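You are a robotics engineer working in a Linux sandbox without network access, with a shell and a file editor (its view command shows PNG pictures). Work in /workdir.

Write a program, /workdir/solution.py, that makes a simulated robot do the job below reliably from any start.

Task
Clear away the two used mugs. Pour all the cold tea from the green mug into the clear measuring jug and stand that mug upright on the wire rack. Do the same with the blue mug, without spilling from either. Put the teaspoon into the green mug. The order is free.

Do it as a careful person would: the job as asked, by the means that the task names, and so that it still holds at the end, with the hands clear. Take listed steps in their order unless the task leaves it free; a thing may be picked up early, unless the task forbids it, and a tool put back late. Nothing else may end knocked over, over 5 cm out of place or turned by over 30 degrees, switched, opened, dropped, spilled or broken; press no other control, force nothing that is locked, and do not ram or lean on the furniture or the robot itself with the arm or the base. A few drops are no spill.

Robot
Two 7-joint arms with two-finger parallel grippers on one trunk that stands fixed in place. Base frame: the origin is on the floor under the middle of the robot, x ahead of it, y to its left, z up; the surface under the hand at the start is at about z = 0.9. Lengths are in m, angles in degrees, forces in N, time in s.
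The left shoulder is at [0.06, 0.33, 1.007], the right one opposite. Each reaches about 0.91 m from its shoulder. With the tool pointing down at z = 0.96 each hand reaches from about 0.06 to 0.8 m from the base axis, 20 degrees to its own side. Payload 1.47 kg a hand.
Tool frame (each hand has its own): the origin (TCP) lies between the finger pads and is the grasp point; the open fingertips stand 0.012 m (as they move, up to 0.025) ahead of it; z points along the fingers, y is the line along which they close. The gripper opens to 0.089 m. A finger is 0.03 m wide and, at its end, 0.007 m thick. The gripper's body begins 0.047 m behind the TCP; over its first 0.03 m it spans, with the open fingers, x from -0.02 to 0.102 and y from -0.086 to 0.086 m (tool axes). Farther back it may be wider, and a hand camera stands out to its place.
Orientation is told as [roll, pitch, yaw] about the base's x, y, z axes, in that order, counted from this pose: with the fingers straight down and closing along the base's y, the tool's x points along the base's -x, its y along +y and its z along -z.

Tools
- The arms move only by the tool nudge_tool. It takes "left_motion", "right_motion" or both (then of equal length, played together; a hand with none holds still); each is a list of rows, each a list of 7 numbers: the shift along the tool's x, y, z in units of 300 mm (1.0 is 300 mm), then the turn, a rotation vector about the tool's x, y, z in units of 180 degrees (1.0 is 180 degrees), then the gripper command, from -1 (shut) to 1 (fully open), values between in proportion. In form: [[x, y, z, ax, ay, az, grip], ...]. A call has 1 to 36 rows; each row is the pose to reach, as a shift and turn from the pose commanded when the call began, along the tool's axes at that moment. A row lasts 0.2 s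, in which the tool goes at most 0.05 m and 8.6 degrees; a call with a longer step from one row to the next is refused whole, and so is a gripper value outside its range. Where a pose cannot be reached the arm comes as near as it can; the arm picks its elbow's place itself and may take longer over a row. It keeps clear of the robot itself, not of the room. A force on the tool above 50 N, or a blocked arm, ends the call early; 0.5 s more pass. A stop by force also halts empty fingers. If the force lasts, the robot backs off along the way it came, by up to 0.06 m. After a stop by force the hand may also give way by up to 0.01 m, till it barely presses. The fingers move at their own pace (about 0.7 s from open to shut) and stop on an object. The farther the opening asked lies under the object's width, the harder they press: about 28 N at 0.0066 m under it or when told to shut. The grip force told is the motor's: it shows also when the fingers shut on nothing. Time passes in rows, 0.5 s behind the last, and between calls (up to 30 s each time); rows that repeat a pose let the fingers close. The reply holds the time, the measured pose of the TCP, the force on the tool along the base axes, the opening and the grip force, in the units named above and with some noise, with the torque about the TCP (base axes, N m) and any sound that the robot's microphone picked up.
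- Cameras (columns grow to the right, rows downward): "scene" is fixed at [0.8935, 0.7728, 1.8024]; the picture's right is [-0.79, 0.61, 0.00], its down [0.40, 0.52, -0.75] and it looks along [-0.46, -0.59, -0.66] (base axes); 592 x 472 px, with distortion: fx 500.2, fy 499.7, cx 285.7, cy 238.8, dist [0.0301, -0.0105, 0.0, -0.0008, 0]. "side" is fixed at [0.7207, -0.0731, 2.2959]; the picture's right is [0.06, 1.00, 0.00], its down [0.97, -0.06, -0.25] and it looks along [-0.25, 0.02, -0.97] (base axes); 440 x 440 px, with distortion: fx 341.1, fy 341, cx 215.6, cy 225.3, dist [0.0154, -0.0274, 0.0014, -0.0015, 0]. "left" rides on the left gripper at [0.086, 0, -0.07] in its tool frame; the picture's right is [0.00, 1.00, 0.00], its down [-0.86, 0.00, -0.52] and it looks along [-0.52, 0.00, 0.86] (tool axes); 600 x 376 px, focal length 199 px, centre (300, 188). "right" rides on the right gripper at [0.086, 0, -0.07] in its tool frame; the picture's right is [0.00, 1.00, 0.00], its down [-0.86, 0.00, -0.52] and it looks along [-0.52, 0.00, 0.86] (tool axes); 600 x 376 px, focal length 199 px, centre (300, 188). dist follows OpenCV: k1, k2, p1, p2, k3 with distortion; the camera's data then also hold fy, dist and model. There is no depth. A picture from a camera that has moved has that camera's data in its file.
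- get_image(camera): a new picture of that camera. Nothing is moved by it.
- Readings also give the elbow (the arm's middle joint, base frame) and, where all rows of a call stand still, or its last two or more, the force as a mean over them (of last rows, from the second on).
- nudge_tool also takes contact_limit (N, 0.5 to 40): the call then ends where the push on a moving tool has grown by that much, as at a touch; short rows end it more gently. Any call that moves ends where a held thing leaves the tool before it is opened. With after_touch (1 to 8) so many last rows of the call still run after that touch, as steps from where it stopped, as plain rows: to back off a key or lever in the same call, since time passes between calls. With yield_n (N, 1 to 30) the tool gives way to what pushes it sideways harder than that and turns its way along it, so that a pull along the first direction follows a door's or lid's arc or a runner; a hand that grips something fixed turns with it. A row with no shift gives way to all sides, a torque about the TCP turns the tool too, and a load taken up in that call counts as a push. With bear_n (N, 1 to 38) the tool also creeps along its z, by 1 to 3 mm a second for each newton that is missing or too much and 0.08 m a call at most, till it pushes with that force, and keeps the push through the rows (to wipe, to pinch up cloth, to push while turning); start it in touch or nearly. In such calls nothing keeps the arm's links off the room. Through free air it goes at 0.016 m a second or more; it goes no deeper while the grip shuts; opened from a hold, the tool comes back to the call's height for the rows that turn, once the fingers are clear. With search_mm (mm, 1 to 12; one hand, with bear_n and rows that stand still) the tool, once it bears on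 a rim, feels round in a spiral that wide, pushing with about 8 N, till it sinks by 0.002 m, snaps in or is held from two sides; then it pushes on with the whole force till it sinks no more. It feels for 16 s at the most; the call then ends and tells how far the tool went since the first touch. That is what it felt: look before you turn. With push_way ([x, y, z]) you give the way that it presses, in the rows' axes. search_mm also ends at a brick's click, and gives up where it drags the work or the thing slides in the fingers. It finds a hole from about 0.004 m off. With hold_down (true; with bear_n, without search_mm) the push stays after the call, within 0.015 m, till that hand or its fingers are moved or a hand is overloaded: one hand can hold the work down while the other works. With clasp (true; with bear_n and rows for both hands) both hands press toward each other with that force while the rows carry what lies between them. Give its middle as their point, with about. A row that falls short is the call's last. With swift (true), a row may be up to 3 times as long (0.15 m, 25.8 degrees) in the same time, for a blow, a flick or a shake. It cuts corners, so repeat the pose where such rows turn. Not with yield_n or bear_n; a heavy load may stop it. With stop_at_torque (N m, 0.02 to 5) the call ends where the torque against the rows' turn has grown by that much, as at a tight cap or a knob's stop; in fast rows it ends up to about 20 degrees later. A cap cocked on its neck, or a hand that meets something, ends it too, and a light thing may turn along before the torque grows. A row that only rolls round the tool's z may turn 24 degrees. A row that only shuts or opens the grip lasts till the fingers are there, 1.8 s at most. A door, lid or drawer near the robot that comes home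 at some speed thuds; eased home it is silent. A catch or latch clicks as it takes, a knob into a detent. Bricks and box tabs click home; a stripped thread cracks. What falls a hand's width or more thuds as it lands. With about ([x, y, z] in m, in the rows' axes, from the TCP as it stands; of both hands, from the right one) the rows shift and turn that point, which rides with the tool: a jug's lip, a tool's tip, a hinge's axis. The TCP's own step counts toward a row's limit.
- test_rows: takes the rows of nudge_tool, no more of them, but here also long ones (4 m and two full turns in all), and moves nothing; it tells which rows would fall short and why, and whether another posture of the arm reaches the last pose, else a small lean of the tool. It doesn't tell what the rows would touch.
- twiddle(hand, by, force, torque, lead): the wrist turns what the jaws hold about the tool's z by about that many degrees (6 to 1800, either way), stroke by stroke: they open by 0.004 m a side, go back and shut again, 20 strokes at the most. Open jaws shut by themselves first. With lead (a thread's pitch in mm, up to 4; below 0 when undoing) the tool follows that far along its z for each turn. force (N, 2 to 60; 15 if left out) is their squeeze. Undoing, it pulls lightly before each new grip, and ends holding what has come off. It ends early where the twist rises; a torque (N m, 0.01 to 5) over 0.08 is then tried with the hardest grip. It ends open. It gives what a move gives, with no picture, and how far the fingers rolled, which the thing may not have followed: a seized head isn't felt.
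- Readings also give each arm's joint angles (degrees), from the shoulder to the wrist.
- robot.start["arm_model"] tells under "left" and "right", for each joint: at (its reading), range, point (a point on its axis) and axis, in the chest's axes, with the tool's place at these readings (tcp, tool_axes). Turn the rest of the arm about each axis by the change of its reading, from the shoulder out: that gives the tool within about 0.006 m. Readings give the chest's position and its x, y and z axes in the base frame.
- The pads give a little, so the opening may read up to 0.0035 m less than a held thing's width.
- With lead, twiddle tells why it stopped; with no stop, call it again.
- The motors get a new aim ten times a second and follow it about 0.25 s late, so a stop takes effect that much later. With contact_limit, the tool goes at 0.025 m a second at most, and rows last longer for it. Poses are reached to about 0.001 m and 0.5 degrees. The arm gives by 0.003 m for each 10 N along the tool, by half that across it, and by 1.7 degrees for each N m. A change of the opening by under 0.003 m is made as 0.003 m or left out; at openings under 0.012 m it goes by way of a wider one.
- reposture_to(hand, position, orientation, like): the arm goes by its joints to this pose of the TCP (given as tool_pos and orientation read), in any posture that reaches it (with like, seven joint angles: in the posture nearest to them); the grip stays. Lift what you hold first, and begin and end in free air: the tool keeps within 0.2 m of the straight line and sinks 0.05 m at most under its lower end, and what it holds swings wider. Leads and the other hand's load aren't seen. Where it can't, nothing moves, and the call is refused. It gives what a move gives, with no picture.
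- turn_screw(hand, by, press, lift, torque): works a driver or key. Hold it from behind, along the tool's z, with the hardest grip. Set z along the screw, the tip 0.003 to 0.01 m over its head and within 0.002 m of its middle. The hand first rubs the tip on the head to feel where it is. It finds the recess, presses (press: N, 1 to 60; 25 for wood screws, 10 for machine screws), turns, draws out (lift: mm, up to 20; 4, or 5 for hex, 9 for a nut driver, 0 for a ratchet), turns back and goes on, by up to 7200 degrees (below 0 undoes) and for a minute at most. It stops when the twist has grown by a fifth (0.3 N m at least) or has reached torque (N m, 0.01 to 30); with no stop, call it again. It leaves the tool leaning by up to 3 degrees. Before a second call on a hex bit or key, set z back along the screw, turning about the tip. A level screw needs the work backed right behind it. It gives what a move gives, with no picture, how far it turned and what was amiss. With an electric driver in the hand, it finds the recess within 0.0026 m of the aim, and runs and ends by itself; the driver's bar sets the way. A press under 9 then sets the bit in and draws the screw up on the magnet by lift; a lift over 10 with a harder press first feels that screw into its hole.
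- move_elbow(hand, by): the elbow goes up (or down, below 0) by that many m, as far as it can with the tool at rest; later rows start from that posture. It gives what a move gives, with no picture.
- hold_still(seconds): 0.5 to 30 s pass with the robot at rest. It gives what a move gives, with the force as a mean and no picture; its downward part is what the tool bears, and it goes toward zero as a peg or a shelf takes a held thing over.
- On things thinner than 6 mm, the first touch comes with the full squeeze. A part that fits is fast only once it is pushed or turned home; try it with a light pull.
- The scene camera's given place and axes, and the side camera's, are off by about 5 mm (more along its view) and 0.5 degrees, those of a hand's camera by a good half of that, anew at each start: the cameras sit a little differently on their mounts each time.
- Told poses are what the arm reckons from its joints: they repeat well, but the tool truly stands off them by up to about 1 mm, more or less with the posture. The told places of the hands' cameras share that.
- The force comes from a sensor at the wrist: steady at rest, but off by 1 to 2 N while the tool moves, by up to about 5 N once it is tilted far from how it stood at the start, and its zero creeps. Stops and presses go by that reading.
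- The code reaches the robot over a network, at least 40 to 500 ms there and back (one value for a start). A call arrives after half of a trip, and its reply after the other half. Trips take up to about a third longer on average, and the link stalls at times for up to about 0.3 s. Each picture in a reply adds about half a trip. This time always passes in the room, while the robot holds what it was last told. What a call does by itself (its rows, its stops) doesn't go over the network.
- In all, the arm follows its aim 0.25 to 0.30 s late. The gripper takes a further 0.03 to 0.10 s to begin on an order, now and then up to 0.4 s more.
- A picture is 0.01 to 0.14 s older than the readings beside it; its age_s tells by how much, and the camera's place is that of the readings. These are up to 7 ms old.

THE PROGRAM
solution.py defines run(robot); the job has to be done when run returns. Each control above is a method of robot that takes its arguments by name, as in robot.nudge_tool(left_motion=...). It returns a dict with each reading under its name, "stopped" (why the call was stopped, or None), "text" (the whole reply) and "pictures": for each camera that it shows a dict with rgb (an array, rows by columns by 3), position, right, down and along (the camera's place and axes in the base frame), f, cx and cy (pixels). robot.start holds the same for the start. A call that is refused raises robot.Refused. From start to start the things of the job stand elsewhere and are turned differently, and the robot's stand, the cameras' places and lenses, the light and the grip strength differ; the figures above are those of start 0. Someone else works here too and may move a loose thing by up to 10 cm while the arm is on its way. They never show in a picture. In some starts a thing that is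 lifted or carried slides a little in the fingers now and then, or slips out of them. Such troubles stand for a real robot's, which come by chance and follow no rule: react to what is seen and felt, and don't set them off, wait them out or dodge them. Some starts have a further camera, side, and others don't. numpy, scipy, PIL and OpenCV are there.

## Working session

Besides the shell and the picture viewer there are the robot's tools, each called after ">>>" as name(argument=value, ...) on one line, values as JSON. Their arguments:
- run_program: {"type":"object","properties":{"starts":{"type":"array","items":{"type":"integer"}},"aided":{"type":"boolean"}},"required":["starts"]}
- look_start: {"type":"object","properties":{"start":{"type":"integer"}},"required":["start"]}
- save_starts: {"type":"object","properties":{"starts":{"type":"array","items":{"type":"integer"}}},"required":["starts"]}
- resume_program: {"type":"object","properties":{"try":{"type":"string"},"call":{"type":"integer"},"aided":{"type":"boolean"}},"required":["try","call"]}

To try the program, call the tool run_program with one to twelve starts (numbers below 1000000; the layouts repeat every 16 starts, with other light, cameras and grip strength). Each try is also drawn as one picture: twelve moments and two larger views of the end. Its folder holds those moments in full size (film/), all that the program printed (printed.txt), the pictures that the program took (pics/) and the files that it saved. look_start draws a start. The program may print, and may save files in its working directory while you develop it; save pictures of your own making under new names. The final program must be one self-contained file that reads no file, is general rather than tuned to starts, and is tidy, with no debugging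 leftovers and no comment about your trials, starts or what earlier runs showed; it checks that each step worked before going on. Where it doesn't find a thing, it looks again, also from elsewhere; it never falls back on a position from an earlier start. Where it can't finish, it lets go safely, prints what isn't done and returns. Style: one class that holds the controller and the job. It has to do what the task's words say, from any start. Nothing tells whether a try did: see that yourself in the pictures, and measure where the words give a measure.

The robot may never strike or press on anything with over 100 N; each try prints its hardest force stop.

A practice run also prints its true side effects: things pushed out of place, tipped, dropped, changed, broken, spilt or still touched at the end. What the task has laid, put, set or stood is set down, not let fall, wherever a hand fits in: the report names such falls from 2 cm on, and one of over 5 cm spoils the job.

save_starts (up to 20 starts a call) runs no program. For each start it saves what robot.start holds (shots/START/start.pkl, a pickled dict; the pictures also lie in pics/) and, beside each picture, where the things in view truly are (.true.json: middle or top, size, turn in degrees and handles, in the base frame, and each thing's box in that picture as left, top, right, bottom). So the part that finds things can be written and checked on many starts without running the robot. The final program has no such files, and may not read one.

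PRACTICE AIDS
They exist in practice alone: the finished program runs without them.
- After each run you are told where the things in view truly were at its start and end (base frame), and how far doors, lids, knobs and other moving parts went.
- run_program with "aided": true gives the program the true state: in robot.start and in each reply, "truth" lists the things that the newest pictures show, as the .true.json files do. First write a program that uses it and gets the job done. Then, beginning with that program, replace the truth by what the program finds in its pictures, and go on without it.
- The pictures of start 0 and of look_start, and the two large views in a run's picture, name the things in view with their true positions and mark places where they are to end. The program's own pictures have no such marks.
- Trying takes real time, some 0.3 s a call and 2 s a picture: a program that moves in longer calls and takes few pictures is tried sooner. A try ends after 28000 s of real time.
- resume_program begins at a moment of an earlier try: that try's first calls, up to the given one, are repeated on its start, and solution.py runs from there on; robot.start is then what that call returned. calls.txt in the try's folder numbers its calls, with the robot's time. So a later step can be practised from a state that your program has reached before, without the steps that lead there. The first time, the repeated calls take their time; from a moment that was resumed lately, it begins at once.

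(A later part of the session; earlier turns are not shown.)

```bash
cd /workdir && cat src/c_plan.py
```

```text
# ---------------------------------------------------------------- planning

HANDS = ("left", "right")
SIDE = {"left": 1, "right": -1}
OTHER = {"left": "right", "right": "left"}
SHOULDER = {hand: np.array([0.06, 0.33 * SIDE[hand], 1.007]) for hand in HANDS}
LEAN = 45.0                 # of the fingers, from straight down
CLEAR, CRUISE = 1.10, 1.15  # TCP heights at which an empty hand and a load clear the jug
OPEN, SPOON_GAP = 0.089, 0.03
GRIP_DEPTH = 0.019          # of the TCP under a mug's rim
FINGERTIP = 0.025           # ahead of the TCP, fingers nearly shut
SPOON_LEAN = -23.0          # the lean at which a held spoon hangs steeply enough
CHECK_TILT, FULL_TILT = 48.0, 105.0
# Where a hand stands to look: x, distance to its own side, height, turn to the middle.
LOOKOUTS = ((0.35, 0.30, 1.24, 5), (0.40, 0.04, 1.24, 25), (0.33, 0.52, 1.24, -15),
            (0.50, 0.25, 1.26, 0))
PARKED = (0.28, 0.62, 1.26, -45)
PARKED_JOINTS = (-30, -52, -10, 127, -10, 58, 0)
# The hand as boxes in the tool frame: fingers, links, body, side box, camera.
HAND_BOXES = (((-0.015, 0.015), (-1, 1), (-0.045, 0.016)),
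              ((-0.02, 0.02), (-0.086, 0.086), (-0.09, -0.047)),
              ((-0.04, 0.04), (-0.052, 0.052), (-0.25, -0.05)),
              ((-0.07, -0.04), (-0.02, 0.02), (-0.12, -0.065)),
              ((0.068, 0.104), (-0.018, 0.018), (-0.10, -0.056)))


def outward(hand, place):
    """Azimuth from the hand's shoulder to a place."""
    return azimuth(np.subtract(place[:2], SHOULDER[hand][:2]))


def nearer_hand(place):
    return min(HANDS, key=lambda hand: apart(place, SHOULDER[hand]))


def stance(position, toward, lean=LEAN):
    """A tool pose whose closing line is level: x, y, z, azimuth of the camera side, lean."""
    return np.array([*position, toward, lean], float)


def raised(at, by):
    return at + [0, 0, by, 0, 0]


def no_lower(at, z):
    return raised(at, max(z - at[2], 0))


def pose_of(at):
    return at[:3], leaning(at[3], at[4])


def station(hand, entry, lean=LEAN):
    x, side, z, inward = entry
    return stance((x, side * SIDE[hand], z), -inward * SIDE[hand], lean)


def route(stances, step=0.045, turn=8.0):
    """Poses through the stances, at most a step and a turn apart, easing in and out."""
    stances = np.array(stances)
    legs = np.diff(stances, axis=0)
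    effort = np.maximum(np.linalg.norm(legs[:, :3], axis=1) / step,
                        np.linalg.norm(legs[:, 3:], axis=1) / turn)
    marks = np.concatenate([[0], np.cumsum(effort + 1e-6)])
    count = math.ceil(marks[-1]) + 2
    pace = np.minimum(np.minimum(np.arange(1, count + 1), np.arange(count, 0, -1)), 3)
    progress = np.cumsum(pace) / pace.sum() * marks[-1]
    return [pose_of(np.array([np.interp(done, marks, column) for column in stances.T]))
            for done in progress]


def wrist_of(hand, pose):
    """About where the arm's wrist lies for a tool pose."""
    position, axes = pose
    offset = heading(outward(hand, position)) + UP
    offset -= (offset @ axes[:, 2]) * axes[:, 2]
    return position - 0.247 * axes[:, 2] - 0.076 * offset / np.linalg.norm(offset)


def strain(hand, at):
    """How awkward a stance is for the arm; infinite where it is plainly out of reach."""
    reach = np.linalg.norm(wrist_of(hand, pose_of(at)) - SHOULDER[hand])
    twist = abs(at[3] - outward(hand, at))
    if not 0.16 < reach < 0.645 or twist > 155 - abs(at[4]):
        return math.inf
    return (twist / 120) ** 2 + 6 * max(0.3 - reach, 0) + 6 * max(reach - 0.57, 0)


@functools.cache
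def hand_shape(opening):
    """Points that fill the hand, in the tool frame."""
    boxes = np.array(HAND_BOXES, float)
    boxes[0, 1] *= opening / 2 + 0.012
    return np.array([point for box in boxes for point in itertools.product(
        *(np.linspace(low, high, 2 + int((high - low) / 0.025)) for low, high in box))])


def clearance(points, posts):
    """Least distance from the points to upright cylinders, each (top centre, radius)."""
    gaps = [np.hypot(np.maximum(np.linalg.norm(points[:, :2] - top[:2], axis=1) - radius, 0),
                     np.maximum(points[:, 2] - top[2], 0)).min() for top, radius in posts]
    return min(gaps, default=math.inf)


def stance_cost(hand, at, opening, posts, load=()):
    """Strain plus crowding; infinite where the hand or its load would touch a post."""
    cost = strain(hand, at)
    if cost == math.inf:
        return cost
    position, axes = pose_of(at)
    points = np.vstack([hand_shape(opening) @ axes.T + position, *load])
    gap = min(clearance(points, posts),
              clearance(wrist_of(hand, (position, axes))[None], posts) - 0.075)
    return math.inf if gap < 0.007 else cost + (max(0.06 - gap, 0) / 0.045) ** 2


def mug_straddles(hand, rim, posts, step):
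    """Stances with the open fingers astride a mug, as (cost, stance)."""
    stances = (stance(rim - GRIP_DEPTH * UP, outward(hand, rim) + twist)
               for twist in range(-110, 111, step))
    return [(stance_cost(hand, at, OPEN, posts), at) for at in stances]


def handle_cost(handle, toward):
    """A mug's handle has to lie ahead of the fingers or under the hand."""
    off = abs(wrap(handle - toward))
    if 42 < off < 148:
        return math.inf
    return 0.3 * (min(off, 180 - off) / 40) ** 2 + 0.1 * (off > 90)


def standing_stance(hold, foot, toward):
    """The stance at which a held mug stands upright with its foot at a place."""
    rim = foot + MUG_HEIGHT * UP
    return stance(rim - leaning(toward, hold.lean) @ hold.rim, toward, hold.lean)


def pouring_pose(hold, jug, toward, side, tilt):
    """Tool pose that tilts a held mug with its lip just over the middle of the jug.

    The fingers keep pointing one way while the hand rolls. The lip lies between a
    finger and the front, and sinks as the mug's foot rises clear of the jug.
    """
    lip = heading(side * np.interp(tilt, (45, FULL_TILT), (65, 45)))
    tipped = turned(np.cross(UP, lip), tilt)
    tool = leaning(0, hold.lean)
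    swing = turned(UP, toward - azimuth(tipped @ tool[:, 2]))
    slope = math.radians(min(tilt, 90))
    height = 0.038 + 0.9 * math.cos(slope) * min(MUG_HEIGHT, 0.05 / max(math.sin(slope), 0.1))
    target = jug + height * UP - 0.012 * swing @ lip
    axes = swing @ tipped @ tool
    return target - swing @ tipped @ (MUG_RADIUS * lip) - axes @ hold.rim, axes


def spoon_pinch(middle, angle, toward, lean):
    """The stance whose lowest finger edge stands on the worktop beside the spoon's neck.

    The neck is where a lying spoon stands highest and doesn't taper.
    """
    edge = np.array([-0.015 if lean else 0.0, 0, FINGERTIP])
    neck = at_height(middle + SPOON_NECK * heading(angle), TABLE)
    return stance(neck - leaning(toward, lean) @ edge, toward, lean)


def facing(hand, place, angle):
    """The same azimuth, counted so that it is within half a turn of the arm's own."""
    return outward(hand, place) + wrap(angle - outward(hand, place))
```

```bash
cd /workdir && cat src/d_job.py | head -420
```

```text
# --------------------------------------------------------------- the robot

class TeaClearer:
    """The controller and the job. A step that doesn't work raises RuntimeError."""

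    def __init__(self, robot):
        self.robot = robot
        self.now = robot.start
        self.opening = dict.fromkeys(HANDS, OPEN)
        self.held = dict.fromkeys(HANDS)
        self.gains = {}
        self.camera_shift = {}
        self.jug = self.rack = None
        self.mugs = {colour: SimpleNamespace(colour=colour, rim=None, handle=None, empty=False,
                                             racked=False, hand=None, shunned=[])
                     for colour in ("blue", "green")}
        self.nearest_x = 0.5    # the worktop reaches at least this near to the robot
        self.spoon_stowed = False

    # ---- moving

    def pose(self, hand):
        axes = Rotation.from_euler("xyz", self.now[f"{hand}_orientation"], degrees=True)
        return np.array(self.now[f"{hand}_tool_pos"]), axes.as_matrix() @ FINGERS_DOWN

    def joints(self, hand):
        return np.array(self.now[f"{hand}_joint angles"])

    def width(self, hand):
        return self.now[f"{hand}_grip_width"]

    def stance(self, hand):
        """The present stance; the last joint tells which way round the hand has turned."""
        position, axes = self.pose(hand)
        guess = outward(hand, position) + SIDE[hand] * self.joints(hand)[6]
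        toward = guess + wrap(azimuth(axes[:, 1]) + 90 - guess)
        lean = math.degrees(math.atan2(axes[:, 2] @ heading(toward), -axes[2, 2]))
        return stance(position, toward, lean)

    def lean(self, hand):
        """The lean that keeps what the hand holds level."""
        return self.held[hand].lean if self.held[hand] else LEAN

    def rows(self, hand, poses):
        origin, frame = self.pose(hand)
        grip = 2 * self.opening[hand] / OPEN - 1
        return {f"{hand}_motion": [
            [*((position - origin) @ frame / 0.3).tolist(),
             *(turn_between(frame, axes) / 180).tolist(), grip] for position, axes in poses]}

    def reaches(self, hand, poses):
        """Whether the arm could go through the poses from where it is."""
        picked = np.unique(np.linspace(0, len(poses) - 1, 36).round().astype(int))
        reply = self.robot.test_rows(**self.rows(hand, [poses[index] for index in picked]))
        return "every row is in reach" in reply["text"]

    def follow(self, hand, poses, touch=None, slack=0.008):
        """Go through the poses. With a touch force, tells whether a touch ended the move."""
        options = {"contact_limit": touch} if touch else {}
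        for part in np.array_split(np.arange(len(poses)), math.ceil(len(poses) / 36)):
            rows = self.rows(hand, [poses[index] for index in part])
            self.now = self.robot.nudge_tool(**rows, **options)
            self.check_hold(hand)
            if self.now["stopped"]:
                if touch:
                    return True
                raise RuntimeError(f"the {hand} hand {self.now['stopped']}")
            position, axes = self.pose(hand)
            goal, goal_axes = poses[part[-1]]
            twist = np.radians(turn_between(axes, goal_axes))
            if max(np.linalg.norm(position - goal), 0.12 * np.linalg.norm(twist)) > slack:
                raise RuntimeError(f"the {hand} hand fell short of its goal")
        return False

    def move(self, hand, *stances, slack=0.008):
        pace = (0.032, 6.0) if self.held[hand] else (0.045, 8.0)
        self.follow(hand, route([self.stance(hand), *stances], *pace), slack=slack)

    def feel(self, hand, goal, force, step=0.003):
        """Creep toward a stance; tells whether something was touched on the way."""
        return self.follow(hand, route([self.stance(hand), goal], step, 1.0), touch=force)

    def overhead(self, hand, goal):
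        """Stances that lead to a goal: up, across above everything, and down."""
        height = CRUISE if self.held[hand] else CLEAR
        return [no_lower(self.stance(hand), height), no_lower(goal, height), goal]

    def travel(self, hand, goal):
        self.make_way(hand)
        self.move(hand, *self.overhead(hand, goal))

    def wound_up(self, hand):
        return not self.held[hand] and np.abs(self.joints(hand)[[0, 2]]).max() > 100

    def park(self, hand):
        """Bring a hand out to its own side, and its arm back into an easy posture."""
        goal = station(hand, PARKED, self.lean(hand))
        if self.wound_up(hand):
            self.move(hand, no_lower(self.stance(hand), 1.22), slack=0.06)
        elif np.linalg.norm(self.pose(hand)[0] - goal[:3]) > 0.03:
            self.move(hand, *self.overhead(hand, goal), slack=0.06)
        if not self.held[hand] and np.abs(self.joints(hand) - PARKED_JOINTS).max() > 55:
            angles = Rotation.from_matrix(pose_of(goal)[1] @ FINGERS_DOWN).as_euler("xyz", True)
            self.now = self.robot.reposture_to(hand=hand, position=goal[:3].tolist(),
                                               orientation=angles.tolist(), like=PARKED_JOINTS)

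    def make_way(self, hand):
        self.park(OTHER[hand])
        if self.wound_up(hand):
            self.park(hand)

    def set_fingers(self, hand, opening):
        self.opening[hand] = opening
        self.held[hand] = None
        self.now = self.robot.nudge_tool(**self.rows(hand, [self.pose(hand)]))

    def let_go(self, hand):
        """Open the fingers just enough, and rise clear."""
        self.set_fingers(hand, min(self.width(hand) + 0.014, OPEN))
        self.move(hand, no_lower(self.stance(hand), CLEAR), slack=0.03)
        self.opening[hand] = OPEN

    def check_hold(self, hand):
        hold = self.held[hand]
        if hold and self.width(hand) < hold.least:
            self.held[hand] = None
            raise RuntimeError(f"the {hold.name} slipped out of the {hand} hand")

    def unfold(self):
        """Move the hands apart, then turn their cameras outward."""
        ways = {}
        for hand in HANDS:
            start = self.stance(hand)
            spread = stance((0.36, 0.3 * SIDE[hand], 1.25), start[3], 0)
            half = stance(spread[:3], -90 * SIDE[hand], 0)
            ways[hand] = route([start, spread, half, station(hand, LOOKOUTS[0])])
        count = max(map(len, ways.values()))
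        for first in range(0, count, 36):
            rows = {}
            for hand, way in ways.items():
                rows |= self.rows(hand, (way + way[-1:] * count)[first:min(first + 36, count)])
            self.now = self.robot.nudge_tool(**rows)

    def choose(self, hand, options, tries=14):
        """The result of the cheapest option (cost, stances, result) that the arm can follow."""
        options = sorted((option for option in options if option[0] < math.inf),
                         key=lambda option: option[0])
        failed = []
        for _, stances, result in options:
            if any(np.all(np.abs(np.subtract(stances, other)) < (0.03, 0.03, 1, 12, 5))
                   for other in failed):
                continue
            self.make_way(hand)
            way = [self.stance(hand), *self.overhead(hand, stances[0]), *stances[1:]]
            if self.reaches(hand, route(way)):
                return result
            failed.append(stances)
            if len(failed) == tries:
                break
        return None

    def posts(self, without=None):
        """The tall things that a hand has to keep clear of."""
        posts = [] if self.jug is None else [(self.jug, JUG_RADIUS + 0.01)]
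        for mug in self.mugs.values():
            if mug is not without and mug.rim is not None:
                posts.append((mug.rim, MUG_RADIUS))
                if mug.handle is not None:
                    posts.append((mug.rim + 0.058 * heading(mug.handle) - 0.01 * UP, 0.02))
        return posts

    # ---- looking

    def look(self, hand):
        picture = self.robot.get_image(camera=hand)["pictures"][hand]
        if hand not in self.gains:
            self.gains[hand] = white_balance(picture["rgb"])
        shift = self.pose(hand)[1] @ self.camera_shift.get(hand, np.zeros(3))
        return make_view(picture, self.gains[hand], shift)

    def views(self, hand, lookouts=LOOKOUTS):
        """Pictures from one lookout after another, with this hand first."""
        for entry, looker in itertools.product(lookouts, (hand, OTHER[hand])):
            self.travel(looker, station(looker, entry, self.lean(looker)))
            yield self.look(looker)

    def peer(self, hand, place, back, height):
        """A picture of a place from above and a little before it."""
        toward = outward(hand, place)
        reach = np.clip(apart(place, SHOULDER[hand]) - back, 0.3, 0.7)
        position = at_height(SHOULDER[hand] + reach * heading(toward), height)
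        self.travel(hand, stance(position, toward, self.lean(hand)))
        return self.look(hand)

    def free_area(self, margin):
        """The part of the worktop between the arms where things may be put for a while."""
        return np.array([[self.nearest_x + margin, -0.3], [0.62, 0.3]])

    def on_rack(self, place, margin):
        if self.rack is None:
            return False
        local = (at_height(place, RACK_TOP) - self.rack.centre) @ turned(UP, self.rack.angle)
        return bool(np.all(np.abs(local[:2]) < RACK_HALF - margin))

    def sight_jug(self, view, near, reach):
        """Update the jug's place from a close view; tells whether it was seen."""
        score, rim = find_jug([view], around(near, reach))
        rim, radius, fit = fit_rim(view, rim, JUG_RADIUS, 0.012)
        if score < 0.4 or fit < 0.45 or abs(radius - JUG_RADIUS) > 0.006:
            return False
        self.jug = rim
        return True

    def locate_jug(self, hand, first_views=()):
        for views in itertools.chain(first_views, ([view] for view in self.views(hand))):
            score, place = find_jug(views, JUG_AREA)
            if score > 0.35 and self.sight_jug(self.peer(hand, place, 0.2, 1.18), place, 0.14):
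                return
        raise RuntimeError("the jug was not found")

    def sight_rack(self, view):
        """Update the rack's place; a partial view will do where it shows the rack unmoved."""
        score, centre, angle = find_rack(view, WORK_AREA)
        unmoved = self.rack is not None and apart(centre, self.rack.centre) < 0.025
        if score > 0.5:
            self.rack = SimpleNamespace(centre=centre, angle=angle)
        return score > (0.35 if unmoved else 0.5)

    def locate_rack(self, hand):
        if not any(self.sight_rack(view) for view in self.views(hand)):
            raise RuntimeError("the rack was not found")

    def spot_mug(self, mug, view, area=WORK_AREA):
        """The mug's rim as a view shows it, on the worktop or on the rack, or None."""
        found = []
        for floor in (TABLE, RACK_TOP):
            score, rim = find_mug(view, mug.colour, floor + MUG_HEIGHT, area)
            if score > 0.35:
                found.append((score + 0.3 * (self.on_rack(rim, 0) == (floor == RACK_TOP)), rim))
        return max(found, key=lambda entry: entry[0])[1] if found else None

    def sight_mug(self, mug, view, reach=0.11):
        """Update a mug from a close view; tells whether it was seen."""
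        rim = self.spot_mug(mug, view, around(mug.rim, reach))
        if rim is None:
            return False
        rim, radius, fit = fit_rim(view, rim, MUG_RADIUS, 0.006)
        if fit < 0.6 or abs(radius - MUG_RADIUS) > 0.004:
            return False
        handle = find_handle(view, mug.colour, rim)
        mug.rim, mug.handle = rim, mug.handle if handle is None else handle
        return True

    def hover_over(self, hand, mug, twist=0.0):
        """Look straight down on a mug, following it if it has been moved; the view or None."""
        for _ in range(4):
            toward = outward(hand, mug.rim)
            reach = min(apart(mug.rim, SHOULDER[hand]), 0.72)
            place = at_height(SHOULDER[hand] + reach * heading(toward), CRUISE)
            self.travel(hand, stance(place, toward + twist))
            before, view = mug.rim, self.look(hand)
            if not self.sight_mug(mug, view):
                break
            if apart(before, mug.rim) < 0.02:
                return view
        return None

    def hand_for(self, mug):
        """The nearer hand, unless the other is near enough and alone reaches the rack."""
        return mug.hand or min(HANDS, key=lambda hand: apart(mug.rim, SHOULDER[hand])
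                               + 0.22 * (apart(self.rack.centre, SHOULDER[hand]) > 0.9))

    def locate_mug(self, mug):
        """Find a mug and look at it from above; returns the view."""
        searched = (self.spot_mug(mug, view) for view in self.views(mug.hand or "right"))
        for rim in itertools.chain([mug.rim], searched):
            if rim is not None:
                mug.rim = rim
                view = self.hover_over(self.hand_for(mug), mug)
                if view is not None:
                    if not self.on_rack(mug.rim, -MUG_RADIUS):
                        self.nearest_x = min(self.nearest_x, mug.rim[0])
                    return view
                mug.hand = None
        mug.rim = None
        raise RuntimeError(f"the {mug.colour} mug was not found standing")

    def calibrate(self, hand, mug):
        """Find how far the camera sits off its mount from two looks with the hand turned."""
        for _ in range(3):
            frames, rims = [], []
            for twist in (-35, 35):
                if self.hover_over(hand, mug, twist) is None:
                    raise RuntimeError(f"the {mug.colour} mug is out of sight")
                frames.append(turned(UP, self.stance(hand)[3])[:2, :2])
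                rims.append(mug.rim[:2])
            offset = np.linalg.solve(frames[0] - frames[1], rims[1] - rims[0])
            if np.linalg.norm(offset) < 0.013:
                self.camera_shift[hand] = np.append(offset, 0) @ leaning(0, LEAN)
                mug.rim[:2] += frames[1] @ offset
                return
        raise RuntimeError(f"the {hand} camera's looks disagree")

    def survey(self):
        """First look round, with both hands at their lookouts."""
        views = [self.look(hand) for hand in HANDS]
        self.sight_rack(views[1])
        for mug in self.mugs.values():
            rims = (self.spot_mug(mug, view) for view in views)
            mug.rim = next((rim for rim in rims if rim is not None), None)
        self.locate_jug("right", [views])
        if self.rack is None:
            self.locate_rack("right")

    # ---- the mugs

    def mug_grasps(self, hand, mug):
        for cost, at in mug_straddles(hand, mug.rim, self.posts(without=mug), 5):
            shunned = any(abs(wrap(at[3] - old)) < 12 for old in mug.shunned)
            yield cost + handle_cost(mug.handle, at[3]) + 2 * shunned, [at], at

    def approach_mug(self, hand, mug):
        """Bring the open fingers over a mug that is at rest; returns the stance to grip at."""
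        for _ in range(4):
            if mug.handle is None:
                raise RuntimeError(f"the {mug.colour} mug's handle is out of sight")
            grasp = self.choose(hand, self.mug_grasps(hand, mug))
            if grasp is None:
                mug.hand = OTHER[hand]
                raise RuntimeError(f"the {hand} hand has no way to the {mug.colour} mug")
            self.travel(hand, raised(grasp, 0.065))
            handle = mug.handle
            if (self.sight_mug(mug, self.look(hand)) and apart(mug.rim, grasp) < 0.008
                    and abs(wrap(mug.handle - handle)) < 10):
                grasp[:2] = mug.rim[:2]
                return grasp
            if self.hover_over(hand, mug) is None:
                break
        raise RuntimeError(f"the {mug.colour} mug has been moved")

    def pick_mug(self, hand, mug):
        grasp = self.approach_mug(hand, mug)
        self.move(hand, raised(grasp, 0.045))
        if self.feel(hand, grasp, 5, 0.005) and self.pose(hand)[0][2] > grasp[2] + 0.005:
            mug.shunned.append(grasp[3])
            raise RuntimeError(f"the {hand} hand met something over the {mug.colour} mug")
        seat = fit_seat(self.look(hand), mug.rim, grasp[3], 0)
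        if seat is None or apart(seat[0], grasp) > 0.007 or abs(seat[0][2] - mug.rim[2]) > 0.02:
            raise RuntimeError(f"the {mug.colour} mug is not between the fingers")
        position, axes = self.pose(hand)
        # So close, the rim's size shows how far the camera sits off along its view.
        self.camera_shift[hand] += (mug.rim[2] - seat[0][2]) * UP @ axes
        self.set_fingers(hand, 0)
        if not 0.07 < self.width(hand) < 0.085:
            mug.shunned.append(grasp[3])
            raise RuntimeError(f"the grip on the {mug.colour} mug failed")
        self.held[hand] = SimpleNamespace(
            name=f"{mug.colour} mug", least=0.06, mug=mug, rim=(mug.rim - position) @ axes,
            lean=LEAN, handle=wrap(mug.handle - grasp[3]),
            origin=(mug.rim - MUG_HEIGHT * UP, grasp[3]))
        self.move(hand, raised(grasp, 0.03))
        self.check_seat(hand, self.look(hand))

    def sight_seat(self, hand, view):
        """Update how the held mug sits, as it may have slid; tells whether it was seen."""
        hold, at = self.held[hand], self.stance(hand)
        position, axes = self.pose(hand)
        seat = fit_seat(view, position + axes @ hold.rim, at[3], hold.lean - at[4])
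        if seat is not None:
            hold.rim, hold.lean = (seat[0] - position) @ axes, at[4] + seat[1]
        return seat is not None

    def check_seat(self, hand, view):
        hold = self.held[hand]
        seen = self.sight_seat(hand, view)
        depth = (leaning(0, hold.lean) @ hold.rim)[2]
        if not seen or depth < 0.002 or abs(hold.lean - LEAN) > 20:
            raise RuntimeError(f"the {hold.name} has slid too far in the fingers")

    def pouring_way(self, hand):
        """The hand's azimuth and the side to pour to that the arm can manage, or None."""
        hold = self.held[hand]
        away = -1 if hold.handle > 0 else 1
        sides = (away, -away) if abs(hold.handle) > 90 else (away,)
        tilts = np.linspace(0, FULL_TILT, 15)
        self.make_way(hand)
        for twist, side in itertools.product((0, 20, -20, 40, -40), sides):
            toward = outward(hand, self.jug) + twist * side
            poses = [pouring_pose(hold, self.jug, toward, side, tilt) for tilt in tilts]
            way = self.overhead(hand, stance(poses[0][0], toward, hold.lean))
            if self.reaches(hand, route([self.stance(hand), *way])[::2] + poses + poses[::-2]):
                return toward, side
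        return None

    def tip_over_jug(self, hand, toward, side):
        """Tilt the held mug part way, see that the jug is under it and pour; tells if it did."""
        hold, jug = self.held[hand], self.jug

        def tip(tilts):
            self.follow(hand, [pouring_pose(hold, jug, toward, side, tilt) for tilt in tilts])

        self.travel(hand, stance(pouring_pose(hold, jug, toward, side, 0)[0], toward, hold.lean))
        tip(np.linspace(0, CHECK_TILT, 15))
        if not self.sight_jug(self.look(hand), jug, 0.03) or apart(jug, self.jug) > 0.02:
            tip(np.linspace(CHECK_TILT, 0, 14))
            return False
        jug = self.jug
        tip([*np.linspace(CHECK_TILT, FULL_TILT, 27), *[FULL_TILT] * 9])
        tip(np.linspace(FULL_TILT, 0, 30))
        return True

    def pour(self, hand):
        """Empty the held mug into the jug; tells whether this hand can do that."""
        hold = self.held[hand]
        for _ in range(3):
            view = self.peer(hand, self.jug, 0.2, 1.18)
            self.check_seat(hand, view)
            if not self.sight_jug(view, self.jug, 0.14):
                self.locate_jug(hand)
            way = self.pouring_way(hand)
```

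```bash
cd /workdir && sed -n 420,719p src/d_job.py; cat build.sh dev/wrap.py
```

```text
            way = self.pouring_way(hand)
            if way is None:
                return False
            if self.tip_over_jug(hand, *way):
                view = self.look(hand)
                self.sight_seat(hand, view)
                position, axes = self.pose(hand)
                rim = position + axes @ hold.rim
                turn = turned(heading(way[0] + 90), hold.lean - self.stance(hand)[4])
                hold.mug.empty = not holds_tea(tipped_view(view, rim, turn), rim)
                if hold.mug.empty:
                    return True
        raise RuntimeError(f"tea is left in the {hold.name}")

    def mug_settings(self, hand, places):
        """Ways to stand the held mug at one of the places, each (cost, foot centre)."""
        hold = self.held[hand]
        posts = self.posts(without=hold.mug)
        for (cost, foot), twist in itertools.product(places, range(-90, 91, 15)):
            toward = outward(hand, foot) + twist
            at = standing_stance(hold, foot, toward)
            load = (foot + MUG_RADIUS * heading(np.arange(0, 360, 30)),
                    foot + 0.08 * heading(toward + hold.handle))
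            yield cost + stance_cost(hand, at, OPEN, posts, load), [at], (foot, toward)

    def set_mug_down(self, hand, foot, toward):
        """Lower the held mug till it stands, let go and rise."""
        hold = self.held[hand]
        if apart(self.pose(hand)[0], foot) > 0.03:
            self.travel(hand, raised(standing_stance(hold, foot, toward), 0.04))
            self.sight_seat(hand, self.look(hand))
        at = standing_stance(hold, foot, toward)
        self.move(hand, raised(at, np.clip(self.pose(hand)[0][2] - at[2], 0, 0.016)))
        for _ in range(3):
            touched = self.feel(hand, raised(at, -0.014), 3)
            early = self.pose(hand)[0][2] - at[2]
            if not touched or early < 0.006:
                break
        if not touched or early > 0.015:
            raise RuntimeError(f"the {hold.name} finds no level footing")
        hold.mug.rim, hold.mug.handle = foot + MUG_HEIGHT * UP, toward + hold.handle
        self.let_go(hand)

    def rack_places(self, mug):
        """Places along the rack's middle: green toward the robot's middle, blue away from it."""
        along = heading(self.rack.angle)
        along = along * (-1 if along[1] * self.rack.centre[1] > 0 else 1)
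        across = np.cross(along, UP)
        across = across * np.sign(across[0] or 1)
        wish = 0.09 if mug.colour == "green" else -0.07
        return [(3 * abs(u - wish) + 6 * abs(v - 0.01), self.rack.centre + u * along + v * across)
                for u in np.arange(-0.13, 0.131, 0.02) for v in (-0.02, 0.01, 0.04)]

    def stand_on_rack(self, hand):
        """Stand the held mug on the rack; tells whether this hand can do that."""
        mug = self.held[hand].mug
        costs = [option[0] for option in self.mug_settings(hand, self.rack_places(mug))]
        if hand != nearer_hand(self.rack.centre) and min(costs) > 1.2:
            return False
        view = self.peer(hand, self.rack.centre, 0.25, 1.25)
        self.sight_seat(hand, view)
        if not self.sight_rack(view):
            self.locate_rack(hand)
        setting = self.choose(hand, self.mug_settings(hand, self.rack_places(mug)))
        if setting is not None:
            self.set_mug_down(hand, *setting)
        return setting is not None

    def pass_on(self, hand):
        """Stand the held mug on the worktop where the other hand can take it."""
        hold = self.held[hand]
        posts = self.posts(without=hold.mug)
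        for view in self.views(hand):
            options = []
            for cost, foot in bare_places(view, self.free_area(0), 0.055):
                if max(apart(foot, shoulder) for shoulder in SHOULDER.values()) > 0.72:
                    continue
                takes = mug_straddles(OTHER[hand], foot + MUG_HEIGHT * UP, posts, 15)
                for effort, stances, (_, toward) in self.mug_settings(hand, [(cost, foot)]):
                    effort += min(take + handle_cost(toward + hold.handle, at[3])
                                  for take, at in takes)
                    options.append((effort, stances, (foot, toward)))
            setting = self.choose(hand, options)
            if setting is not None:
                self.set_mug_down(hand, *setting)
                hold.mug.hand = OTHER[hand]
                return
        raise RuntimeError(f"there is no place to pass the {hold.name} on")

    def clear_mug(self, mug):
        """Take the mug a step further; tells whether it stands empty on the rack."""
        mug.racked = False
        view = self.locate_mug(mug)
        mug.empty = mug.empty and not holds_tea(view, mug.rim)
        mug.racked = mug.empty and self.on_rack(mug.rim, MUG_RADIUS + 0.01)
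        if mug.racked:
            return True
        hand = mug.hand = self.hand_for(mug)
        if hand not in self.camera_shift:
            self.calibrate(hand, mug)
        self.pick_mug(hand, mug)
        if not ((mug.empty or self.pour(hand)) and self.stand_on_rack(hand)):
            self.pass_on(hand)
        return False

    # ---- the spoon

    def sight_spoon(self, view, near, reach, least):
        """The spoon in a close view, as (middle, azimuth of the bowl), or None."""
        score, middle, angle = find_spoon(view, around(near, reach))
        if score < least:
            return None
        angles = [angle + flip + change for flip in (0, 180) for change in range(-6, 7, 2)]
        return find_spoon(view, around(middle, 0.012), 0.001, angles)[1:]

    def locate_spoon(self, hand, last):
        """Find the spoon and look at it from above; returns it and the view."""
        lookouts = (LOOKOUTS[1], LOOKOUTS[0], *LOOKOUTS[2:])
        searched = (find_spoon(view, WORK_AREA)[:2] for view in self.views(hand, lookouts))
        for score, place in itertools.chain([] if last is None else [(1, last)], searched):
            if score > 0.55:
                looker = hand if apart(place, SHOULDER[hand]) < 0.75 else OTHER[hand]
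                view = self.peer(looker, place, 0.06, CRUISE)
                spoon = self.sight_spoon(view, place, 0.13, 0.58)
                if spoon is not None:
                    return spoon, view
        raise RuntimeError("the teaspoon was not found")

    def leaning_pinch(self, hand, middle, angle):
        """The pinch from which the spoon can be hung bowl down, as an option."""
        at = spoon_pinch(middle, angle, facing(hand, middle, angle), LEAN)
        return stance_cost(hand, at, SPOON_GAP, self.posts()), [at], at

    def pick_spoon(self, hand, spoon, grasp):
        self.travel(hand, raised(grasp, 0.07))
        seen = self.sight_spoon(self.look(hand), spoon[0], 0.03, 0.42)
        if seen is None or apart(seen[0], spoon[0]) > 0.015 or abs(wrap(seen[1] - spoon[1])) > 12:
            raise RuntimeError("the teaspoon is not where it was seen")
        grasp = spoon_pinch(*seen, grasp[3] + wrap(seen[1] - spoon[1]), grasp[4])
        self.opening[hand] = SPOON_GAP
        self.move(hand, raised(grasp, 0.035), raised(grasp, 0.018))
        for _ in range(2):
            self.feel(hand, raised(grasp, -0.006), 2, 0.002)
            if self.pose(hand)[0][2] < grasp[2] + 0.003:
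                break
        else:
            raise RuntimeError("the fingers met something over the teaspoon")
        self.move(hand, raised(self.stance(hand), 0.0008))
        self.set_fingers(hand, 0)
        if not 0.0035 < self.width(hand) < 0.012:
            raise RuntimeError("the grip on the teaspoon failed")
        position, axes = self.pose(hand)
        self.held[hand] = SimpleNamespace(
            name="teaspoon", least=0.0015, mug=None, lean=grasp[4], origin=self.stance(hand),
            tip=(seen[0] + SPOON_HALF * heading(seen[1]) - position) @ axes)
        self.move(hand, raised(self.stance(hand), 0.018))

    def lay_spoon(self, hand, at):
        if apart(self.pose(hand)[0], at) > 0.01:
            self.travel(hand, raised(at, 0.025))
        self.feel(hand, raised(at, 0.001), 2)
        self.let_go(hand)

    def spoon_shifts(self, hand, spoon, targets):
        """Ways to pinch the spoon and bring it, just over the worktop, to one of the targets."""
        (middle, angle), posts = spoon, self.posts()
        for flip, lean in itertools.product((0, 180), (0, 30)):
            pinch = spoon_pinch(middle, angle, facing(hand, middle, angle + flip), lean)
            first = stance_cost(hand, pinch, SPOON_GAP, posts) + strain(hand, no_lower(pinch, CLEAR))
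            for cost, place, bowl in targets if first < math.inf else ():
                goal = spoon_pinch(place, bowl, facing(hand, place, bowl + flip), lean)
                costs = [stance_cost(hand, at, SPOON_GAP, posts)
                         for at in np.linspace(pinch, goal, 6)[1:]]
                way = [pinch, raised(goal, 0.018), no_lower(goal, CLEAR)]
                yield first + cost + max(costs) + lean / 100, way, (pinch, goal, place)

    def turn_spoon(self, taker, spoon, view):
        """Bring the spoon to where a hand can take it leaning; returns its new place."""
        middle, angle = spoon
        outline = middle + np.linspace(-SPOON_HALF, SPOON_HALF, 8)[:, None] * heading(angle)
        targets = []
        for (cost, place), twist in itertools.product(
                bare_places(view, self.free_area(0.01), 0.075, outline), range(-60, 61, 20)):
            bowl = outward(taker, place) + twist
            cost += self.leaning_pinch(taker, place, bowl)[0] + 2 * apart(place, middle)
            targets.append((cost, place, bowl))
        targets = sorted(targets, key=lambda target: target[0])[:40]
        options = {hand: list(self.spoon_shifts(hand, spoon, targets)) for hand in HANDS}
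        for hand in sorted(HANDS, key=lambda hand: min((option[0] for option in options[hand]),
                                                       default=math.inf)):
            chosen = self.choose(hand, options[hand])
            if chosen is not None:
                pinch, goal, place = chosen
                self.pick_spoon(hand, spoon, pinch)
                self.move(hand, raised(goal, 0.018))
                self.lay_spoon(hand, goal)
                return place
        raise RuntimeError("neither hand has a way to the teaspoon")

    def spoon_entries(self, hand, mug):
        """Ways to lower the held spoon, bowl first, to the bottom of a mug."""
        hold, posts = self.held[hand], self.posts(without=mug)
        for twist in range(-120, 121, 15):
            toward = outward(hand, mug.rim) + twist
            tip = leaning(toward, SPOON_LEAN) @ hold.tip
            way = [stance(mug.rim + ahead * heading(toward) + height * UP - tip, toward, SPOON_LEAN)
                   for ahead, height in ((0, 0.07), (0.005, 0.01), (0.021, 0.004 - MUG_DEPTH))]
            yield strain(hand, way[0]) + stance_cost(hand, way[-1], SPOON_GAP, posts), way, way

    def put_spoon_in(self, hand, mug):
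        for _ in range(3):
            way = self.choose(hand, self.spoon_entries(hand, mug))
            if way is None:
                raise RuntimeError(f"there is no way into the {mug.colour} mug")
            above, mouth, bottom = way
            self.travel(hand, above)
            aim = mug.rim
            if not self.sight_mug(mug, self.look(hand)):
                break
            if apart(aim, mug.rim) < 0.008:
                self.move(hand, mouth)
                for _ in range(2):
                    self.feel(hand, bottom, 2, 0.0045)
                    if self.pose(hand)[0][2] < bottom[2] + 0.02:
                        self.let_go(hand)
                        return
                raise RuntimeError("the teaspoon didn't reach the mug's bottom")
        raise RuntimeError(f"the {mug.colour} mug is not where it was seen")

    def stow_spoon(self):
        """Take the spoon a step further; tells whether it is in the green mug."""
        mug, place = self.mugs["green"], None
        if mug.rim is None:
            self.locate_mug(mug)
        hand = mug.hand = nearer_hand(mug.rim)
        self.spoon_stowed = edges_inside(self.locate_mug(mug), mug.rim) > 0.14
        if self.spoon_stowed:
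            return True
        if hand not in self.camera_shift:
            self.calibrate(hand, mug)
        for _ in range(3):
            spoon, view = self.locate_spoon(hand, place)
            grasp = self.choose(hand, [self.leaning_pinch(hand, *spoon)])
            if grasp is not None:
                self.pick_spoon(hand, spoon, grasp)
                self.put_spoon_in(hand, mug)
                break
            place = self.turn_spoon(hand, spoon, view)
        return False

    # ---- the job

    def put_back(self, hand):
        """Set what the hand holds down where it was taken from."""
        hold = self.held[hand]
        if hold.mug is None:
            self.lay_spoon(hand, hold.origin)
            return
        try:
            self.set_mug_down(hand, *hold.origin)
        except RuntimeError:
            if self.held[hand]:
                self.pass_on(hand)

    def recover(self):
        """After a failed step: leave both hands empty, open and out of the way."""
        for hand in sorted(HANDS, key=lambda hand: self.pose(hand)[0][2]):
            if self.held[hand]:
                self.put_back(hand)
            elif self.pose(hand)[0][2] < CLEAR or self.opening[hand] < OPEN:
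                self.let_go(hand)

    def persist(self, step, *arguments, tries=9):
        """Repeat a step till it tells that it is done, recovering from what goes wrong."""
        for _ in range(tries):
            try:
                self.recover()
                if step(*arguments) is not False:
                    return True
            except (RuntimeError, self.robot.Refused) as trouble:
                print(f"Trying again: {trouble}")
        return False

    def work(self):
        self.persist(self.unfold, tries=1)
        if self.persist(self.survey, tries=3):
            for mug in self.mugs.values():
                self.persist(self.clear_mug, mug)
            if self.mugs["green"].racked:
                self.persist(self.stow_spoon)
        for hand in HANDS:
            self.persist(self.park, hand, tries=3)
        undone = [f"the {mug.colour} mug is not " + ("on the rack" if mug.empty else "emptied")
                  for mug in self.mugs.values() if not mug.racked]
        undone += [] if self.spoon_stowed else ["the teaspoon is not in the green mug"]
        print("Not done: " + "; ".join(undone) if undone else "Done.")


def run(robot):
    TeaClearer(robot).work()
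#!/bin/bash
cd /workdir
cat src/a_head.py src/b_vision.py src/c_plan.py src/d_job.py > solution.py
[ "$1" = final ] || cat dev/wrap.py >> solution.py
python3 -c "import runpy; runpy.run_path('solution.py')"


# ======== development logging only
import pickle as _pk, sys as _sys, time as _time
_log = open('log.txt', 'w')
def _say(*a): print(*a, file=_log, flush=True)
def _f(x):
    if isinstance(x, np.ndarray): return np.round(x, 4).tolist() if x.size < 10 else 'arr'
    if isinstance(x, (float, np.floating)): return round(float(x), 4)
    if isinstance(x, (tuple, list)): return [_f(y) for y in x] if len(x) < 6 else 'list'
    if isinstance(x, SimpleNamespace): return getattr(x, 'colour', 'ns')
    if callable(x): return 'fn'
    return x
def _trace(name):
    fn = globals()[name]
    def g(*a, **k):
        r = fn(*a, **k)
        if _sys._getframe(1).f_code.co_name != 'fit_seat': _say('      ', name, _f(r))
        return r
    globals()[name] = g
for _n in ('find_mug', 'fit_rim', 'find_handle', 'holds_tea', 'edges_inside', 'find_jug', 'find_rack', 'find_spoon', 'fit_seat'):
    if _n in globals(): _trace(_n)
class _Spy:
    def __init__(s, robot):
        s.r = robot; s.start = robot.start; s.Refused = robot.Refused; s.n = 0; s.k = 0; s.now = robot.start; s.job = None
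    def __getattr__(s, name):
        def call(**k):
            s.n += 1
            who = []; fr = _sys._getframe(1)
            while fr:
                if isinstance(fr.f_locals.get('self'), TeaClearer) and fr.f_code.co_name not in ('look', 'follow', 'move', 'persist', 'work', 'g', '<genexpr>'): who.append(fr.f_code.co_name)
                fr = fr.f_back
            try: r = getattr(s.r, name)(**k)
            except s.Refused as e:
                _say(s.n, name, 'REFUSED', e, who); raise
            if name == 'get_image':
                s.k += 1
                j = s.job; h = k['camera']
                _pk.dump({**s.now, **r, 'gains': j.gains.get(h), 'shift': j.camera_shift.get(h), 'held': j.held.get(h)}, open(f"shot_{s.k:03d}_{h}_{'-'.join(who[:2])}.pkl", 'wb'))
                tr = [(t['name'][:3], t['centre'], t['yaw'], t['tilt']) for t in r.get('truth', []) if t['name'] in ('mug', 'teaspoon') and t['centre'][2] > 0.97]
                _say(s.n, f'  shot {s.k}', h, '<'.join(who[:3]), tr or '')
            elif name == 'test_rows':
                _say(s.n, '  test', r['text'][:150])
            else:
                s.now = r
                h = k.get('hand') or ('left' if 'left_motion' in k else 'right')
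                _say(s.n, r['t'], h, '<'.join(who[:3]), r[h + '_tool_pos'], 'q', [round(x) for x in r[h + '_joint angles']], 'F', r[h + '_wrist_force'], 'w', r[h + '_grip_width'], (r['stopped'] or '').replace('the force on the tool changed by as much as was asked','TOUCH').split(';')[0][:80], [l for l in r['text'].split('\n') if 'sound' in l or 'heard' in l] or '')
            return r
        return call
_print = print
def print(*a, **k):
    _print(*a, **k)
    if 'file' not in k: _say('PRINT', *a)
def run(robot):
    spy = _Spy(robot); spy.job = TeaClearer(spy); spy.job.work()
    _say('shift', _f(list(spy.job.camera_shift.values())))
```

>>> run_program(starts=[0,3,7,10], aided=true)

```text
start 0: the program ran to its end; ended at 279 s after 140 calls; force stops 0; side effects: none; picture: runs/011_start0/film.png
truly, at the start (base frame, m): mug middle [0.403, 0.49, 0.947], turned 137.0 degrees; measuring jug middle [0.665, 0.02, 0.972], turned 0.0 degrees; rack top [0.538, -0.573, 0.918], turned 90.0 degrees; mug middle [0.477, -0.102, 0.947], turned 90.0 degrees; teaspoon middle [0.487, 0.141, 0.906], turned -167.0 degrees
truly, at the end (base frame, m): mug middle [0.569, -0.481, 0.965], turned -6.0 degrees; measuring jug middle [0.665, 0.02, 0.972], turned 0.0 degrees; rack top [0.538, -0.573, 0.918], turned 90.0 degrees; mug middle [0.558, -0.647, 0.965], turned -14.0 degrees; teaspoon middle [0.544, -0.485, 0.981], turned 32.0 degrees; cooling rack middle [0.538, -0.573, 0.909], turned 90.0 degrees
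truly, parts that move: right cupboard drawer slides from 0 (shut) to 475 (open) mm: 0 at the start, 0 to 0 on the way, 0 at the end; kitchen scale tare button slides from 0 (shut) to 2 (open) mm: -0 at the start, -0 to -0 on the way, -0 at the end; top drawer slides from 0 (shut) to 475 (open) mm: 0 at the start, 0 to 0 on the way, 0 at the end
Done.

start 3: the program ran to its end; ended at 237 s after 122 calls; force stops 0; side effects: none; picture: runs/011_start3/film.png
truly, at the start (base frame, m): mug middle [0.402, 0.42, 0.947], turned -94.0 degrees; measuring jug middle [0.665, 0.07, 0.972], turned 0.0 degrees; rack top [0.479, -0.345, 0.918], turned 86.0 degrees; mug middle [0.444, -0.01, 0.947], turned 82.0 degrees; teaspoon middle [0.373, 0.171, 0.906], turned -95.0 degrees
truly, at the end (base frame, m): mug middle [0.488, -0.242, 0.965], turned 124.0 degrees; measuring jug middle [0.665, 0.07, 0.972], turned 0.0 degrees; rack top [0.479, -0.345, 0.918], turned 86.0 degrees; mug middle [0.493, -0.403, 0.965], turned 47.0 degrees; teaspoon middle [0.491, -0.261, 0.982], turned 22.0 degrees
truly, parts that move: right cupboard drawer slides from 0 (shut) to 475 (open) mm: 0 at the start, 0 to 0 on the way, 0 at the end; top drawer slides from 0 (shut) to 475 (open) mm: 0 at the start, 0 to 0 on the way, 0 at the end; left middle cupboard door turns from 0 (shut) to 108 (open) degrees: 0 at the start, 0 to 0 on the way, 0 at the end; second drawer slides from 0 (shut) to 475 (open) mm: 0 at the start, 0 to 0 on the way, 0 at the end
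Done.

start 7: the program ran to its end; ended at 250 s after 138 calls; force stops 0; side effects: none; picture: runs/011_start7/film.png
truly, at the start (base frame, m): mug middle [0.486, 0.206, 0.947], turned 38.0 degrees; measuring jug middle [0.715, 0.02, 0.972], turned 0.0 degrees; rack top [0.512, -0.422, 0.918], turned 92.0 degrees; mug middle [0.513, -0.126, 0.947], turned -179.0 degrees; teaspoon middle [0.467, 0.051, 0.906], turned 147.0 degrees; cooling rack middle [0.512, -0.422, 0.909], turned 92.0 degrees
truly, at the end (base frame, m): mug middle [0.533, -0.326, 0.965], turned -61.0 degrees; measuring jug middle [0.715, 0.02, 0.972], turned 0.0 degrees; rack top [0.512, -0.422, 0.918], turned 92.0 degrees; mug middle [0.509, -0.478, 0.965], turned 130.0 degrees; teaspoon middle [0.516, -0.312, 0.981], turned 1.0 degrees
truly, parts that move: right cupboard drawer slides from 0 (shut) to 475 (open) mm: 0 at the start, 0 to 0 on the way, 0 at the end; top drawer slides from 0 (shut) to 475 (open) mm: 0 at the start, 0 to 0 on the way, 0 at the end; left middle cupboard door turns from 0 (shut) to 108 (open) degrees: 0 at the start, 0 to 0 on the way, 0 at the end
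Trying again: the teaspoon slipped out of the left hand
Trying again: the grip on the teaspoon failed
Done.

start 10: the program ran to its end; ended at 246 s after 125 calls; force stops 0; side effects: none; picture: runs/011_start10/film.png
truly, at the start (base frame, m): mug middle [0.468, 0.424, 0.947], turned 23.0 degrees; measuring jug middle [0.504, -0.074, 0.972], turned 140.0 degrees; rack top [0.519, -0.631, 0.918], turned 93.0 degrees; mug middle [0.531, -0.282, 0.947], turned 65.0 degrees; teaspoon middle [0.438, 0.224, 0.906], turned 30.0 degrees
truly, at the end (base frame, m): mug middle [0.53, -0.549, 0.965], turned -63.0 degrees; measuring jug middle [0.504, -0.074, 0.972], turned 140.0 degrees; rack top [0.519, -0.631, 0.918], turned 93.0 degrees; mug middle [0.545, -0.702, 0.965], turned -22.0 degrees; teaspoon middle [0.514, -0.535, 0.982], turned 9.0 degrees; cooling rack middle [0.519, -0.631, 0.909], turned 93.0 degrees
truly, parts that move: right cupboard drawer slides from 0 (shut) to 475 (open) mm: 0 at the start, 0 to 0 on the way, 0 at the end; kitchen scale tare button slides from 0 (shut) to 2 (open) mm: -0 at the start, -0 to -0 on the way, -0 at the end; top drawer slides from 0 (shut) to 475 (open) mm: 0 at the start, 0 to 0 on the way, 0 at the end
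Done.
```

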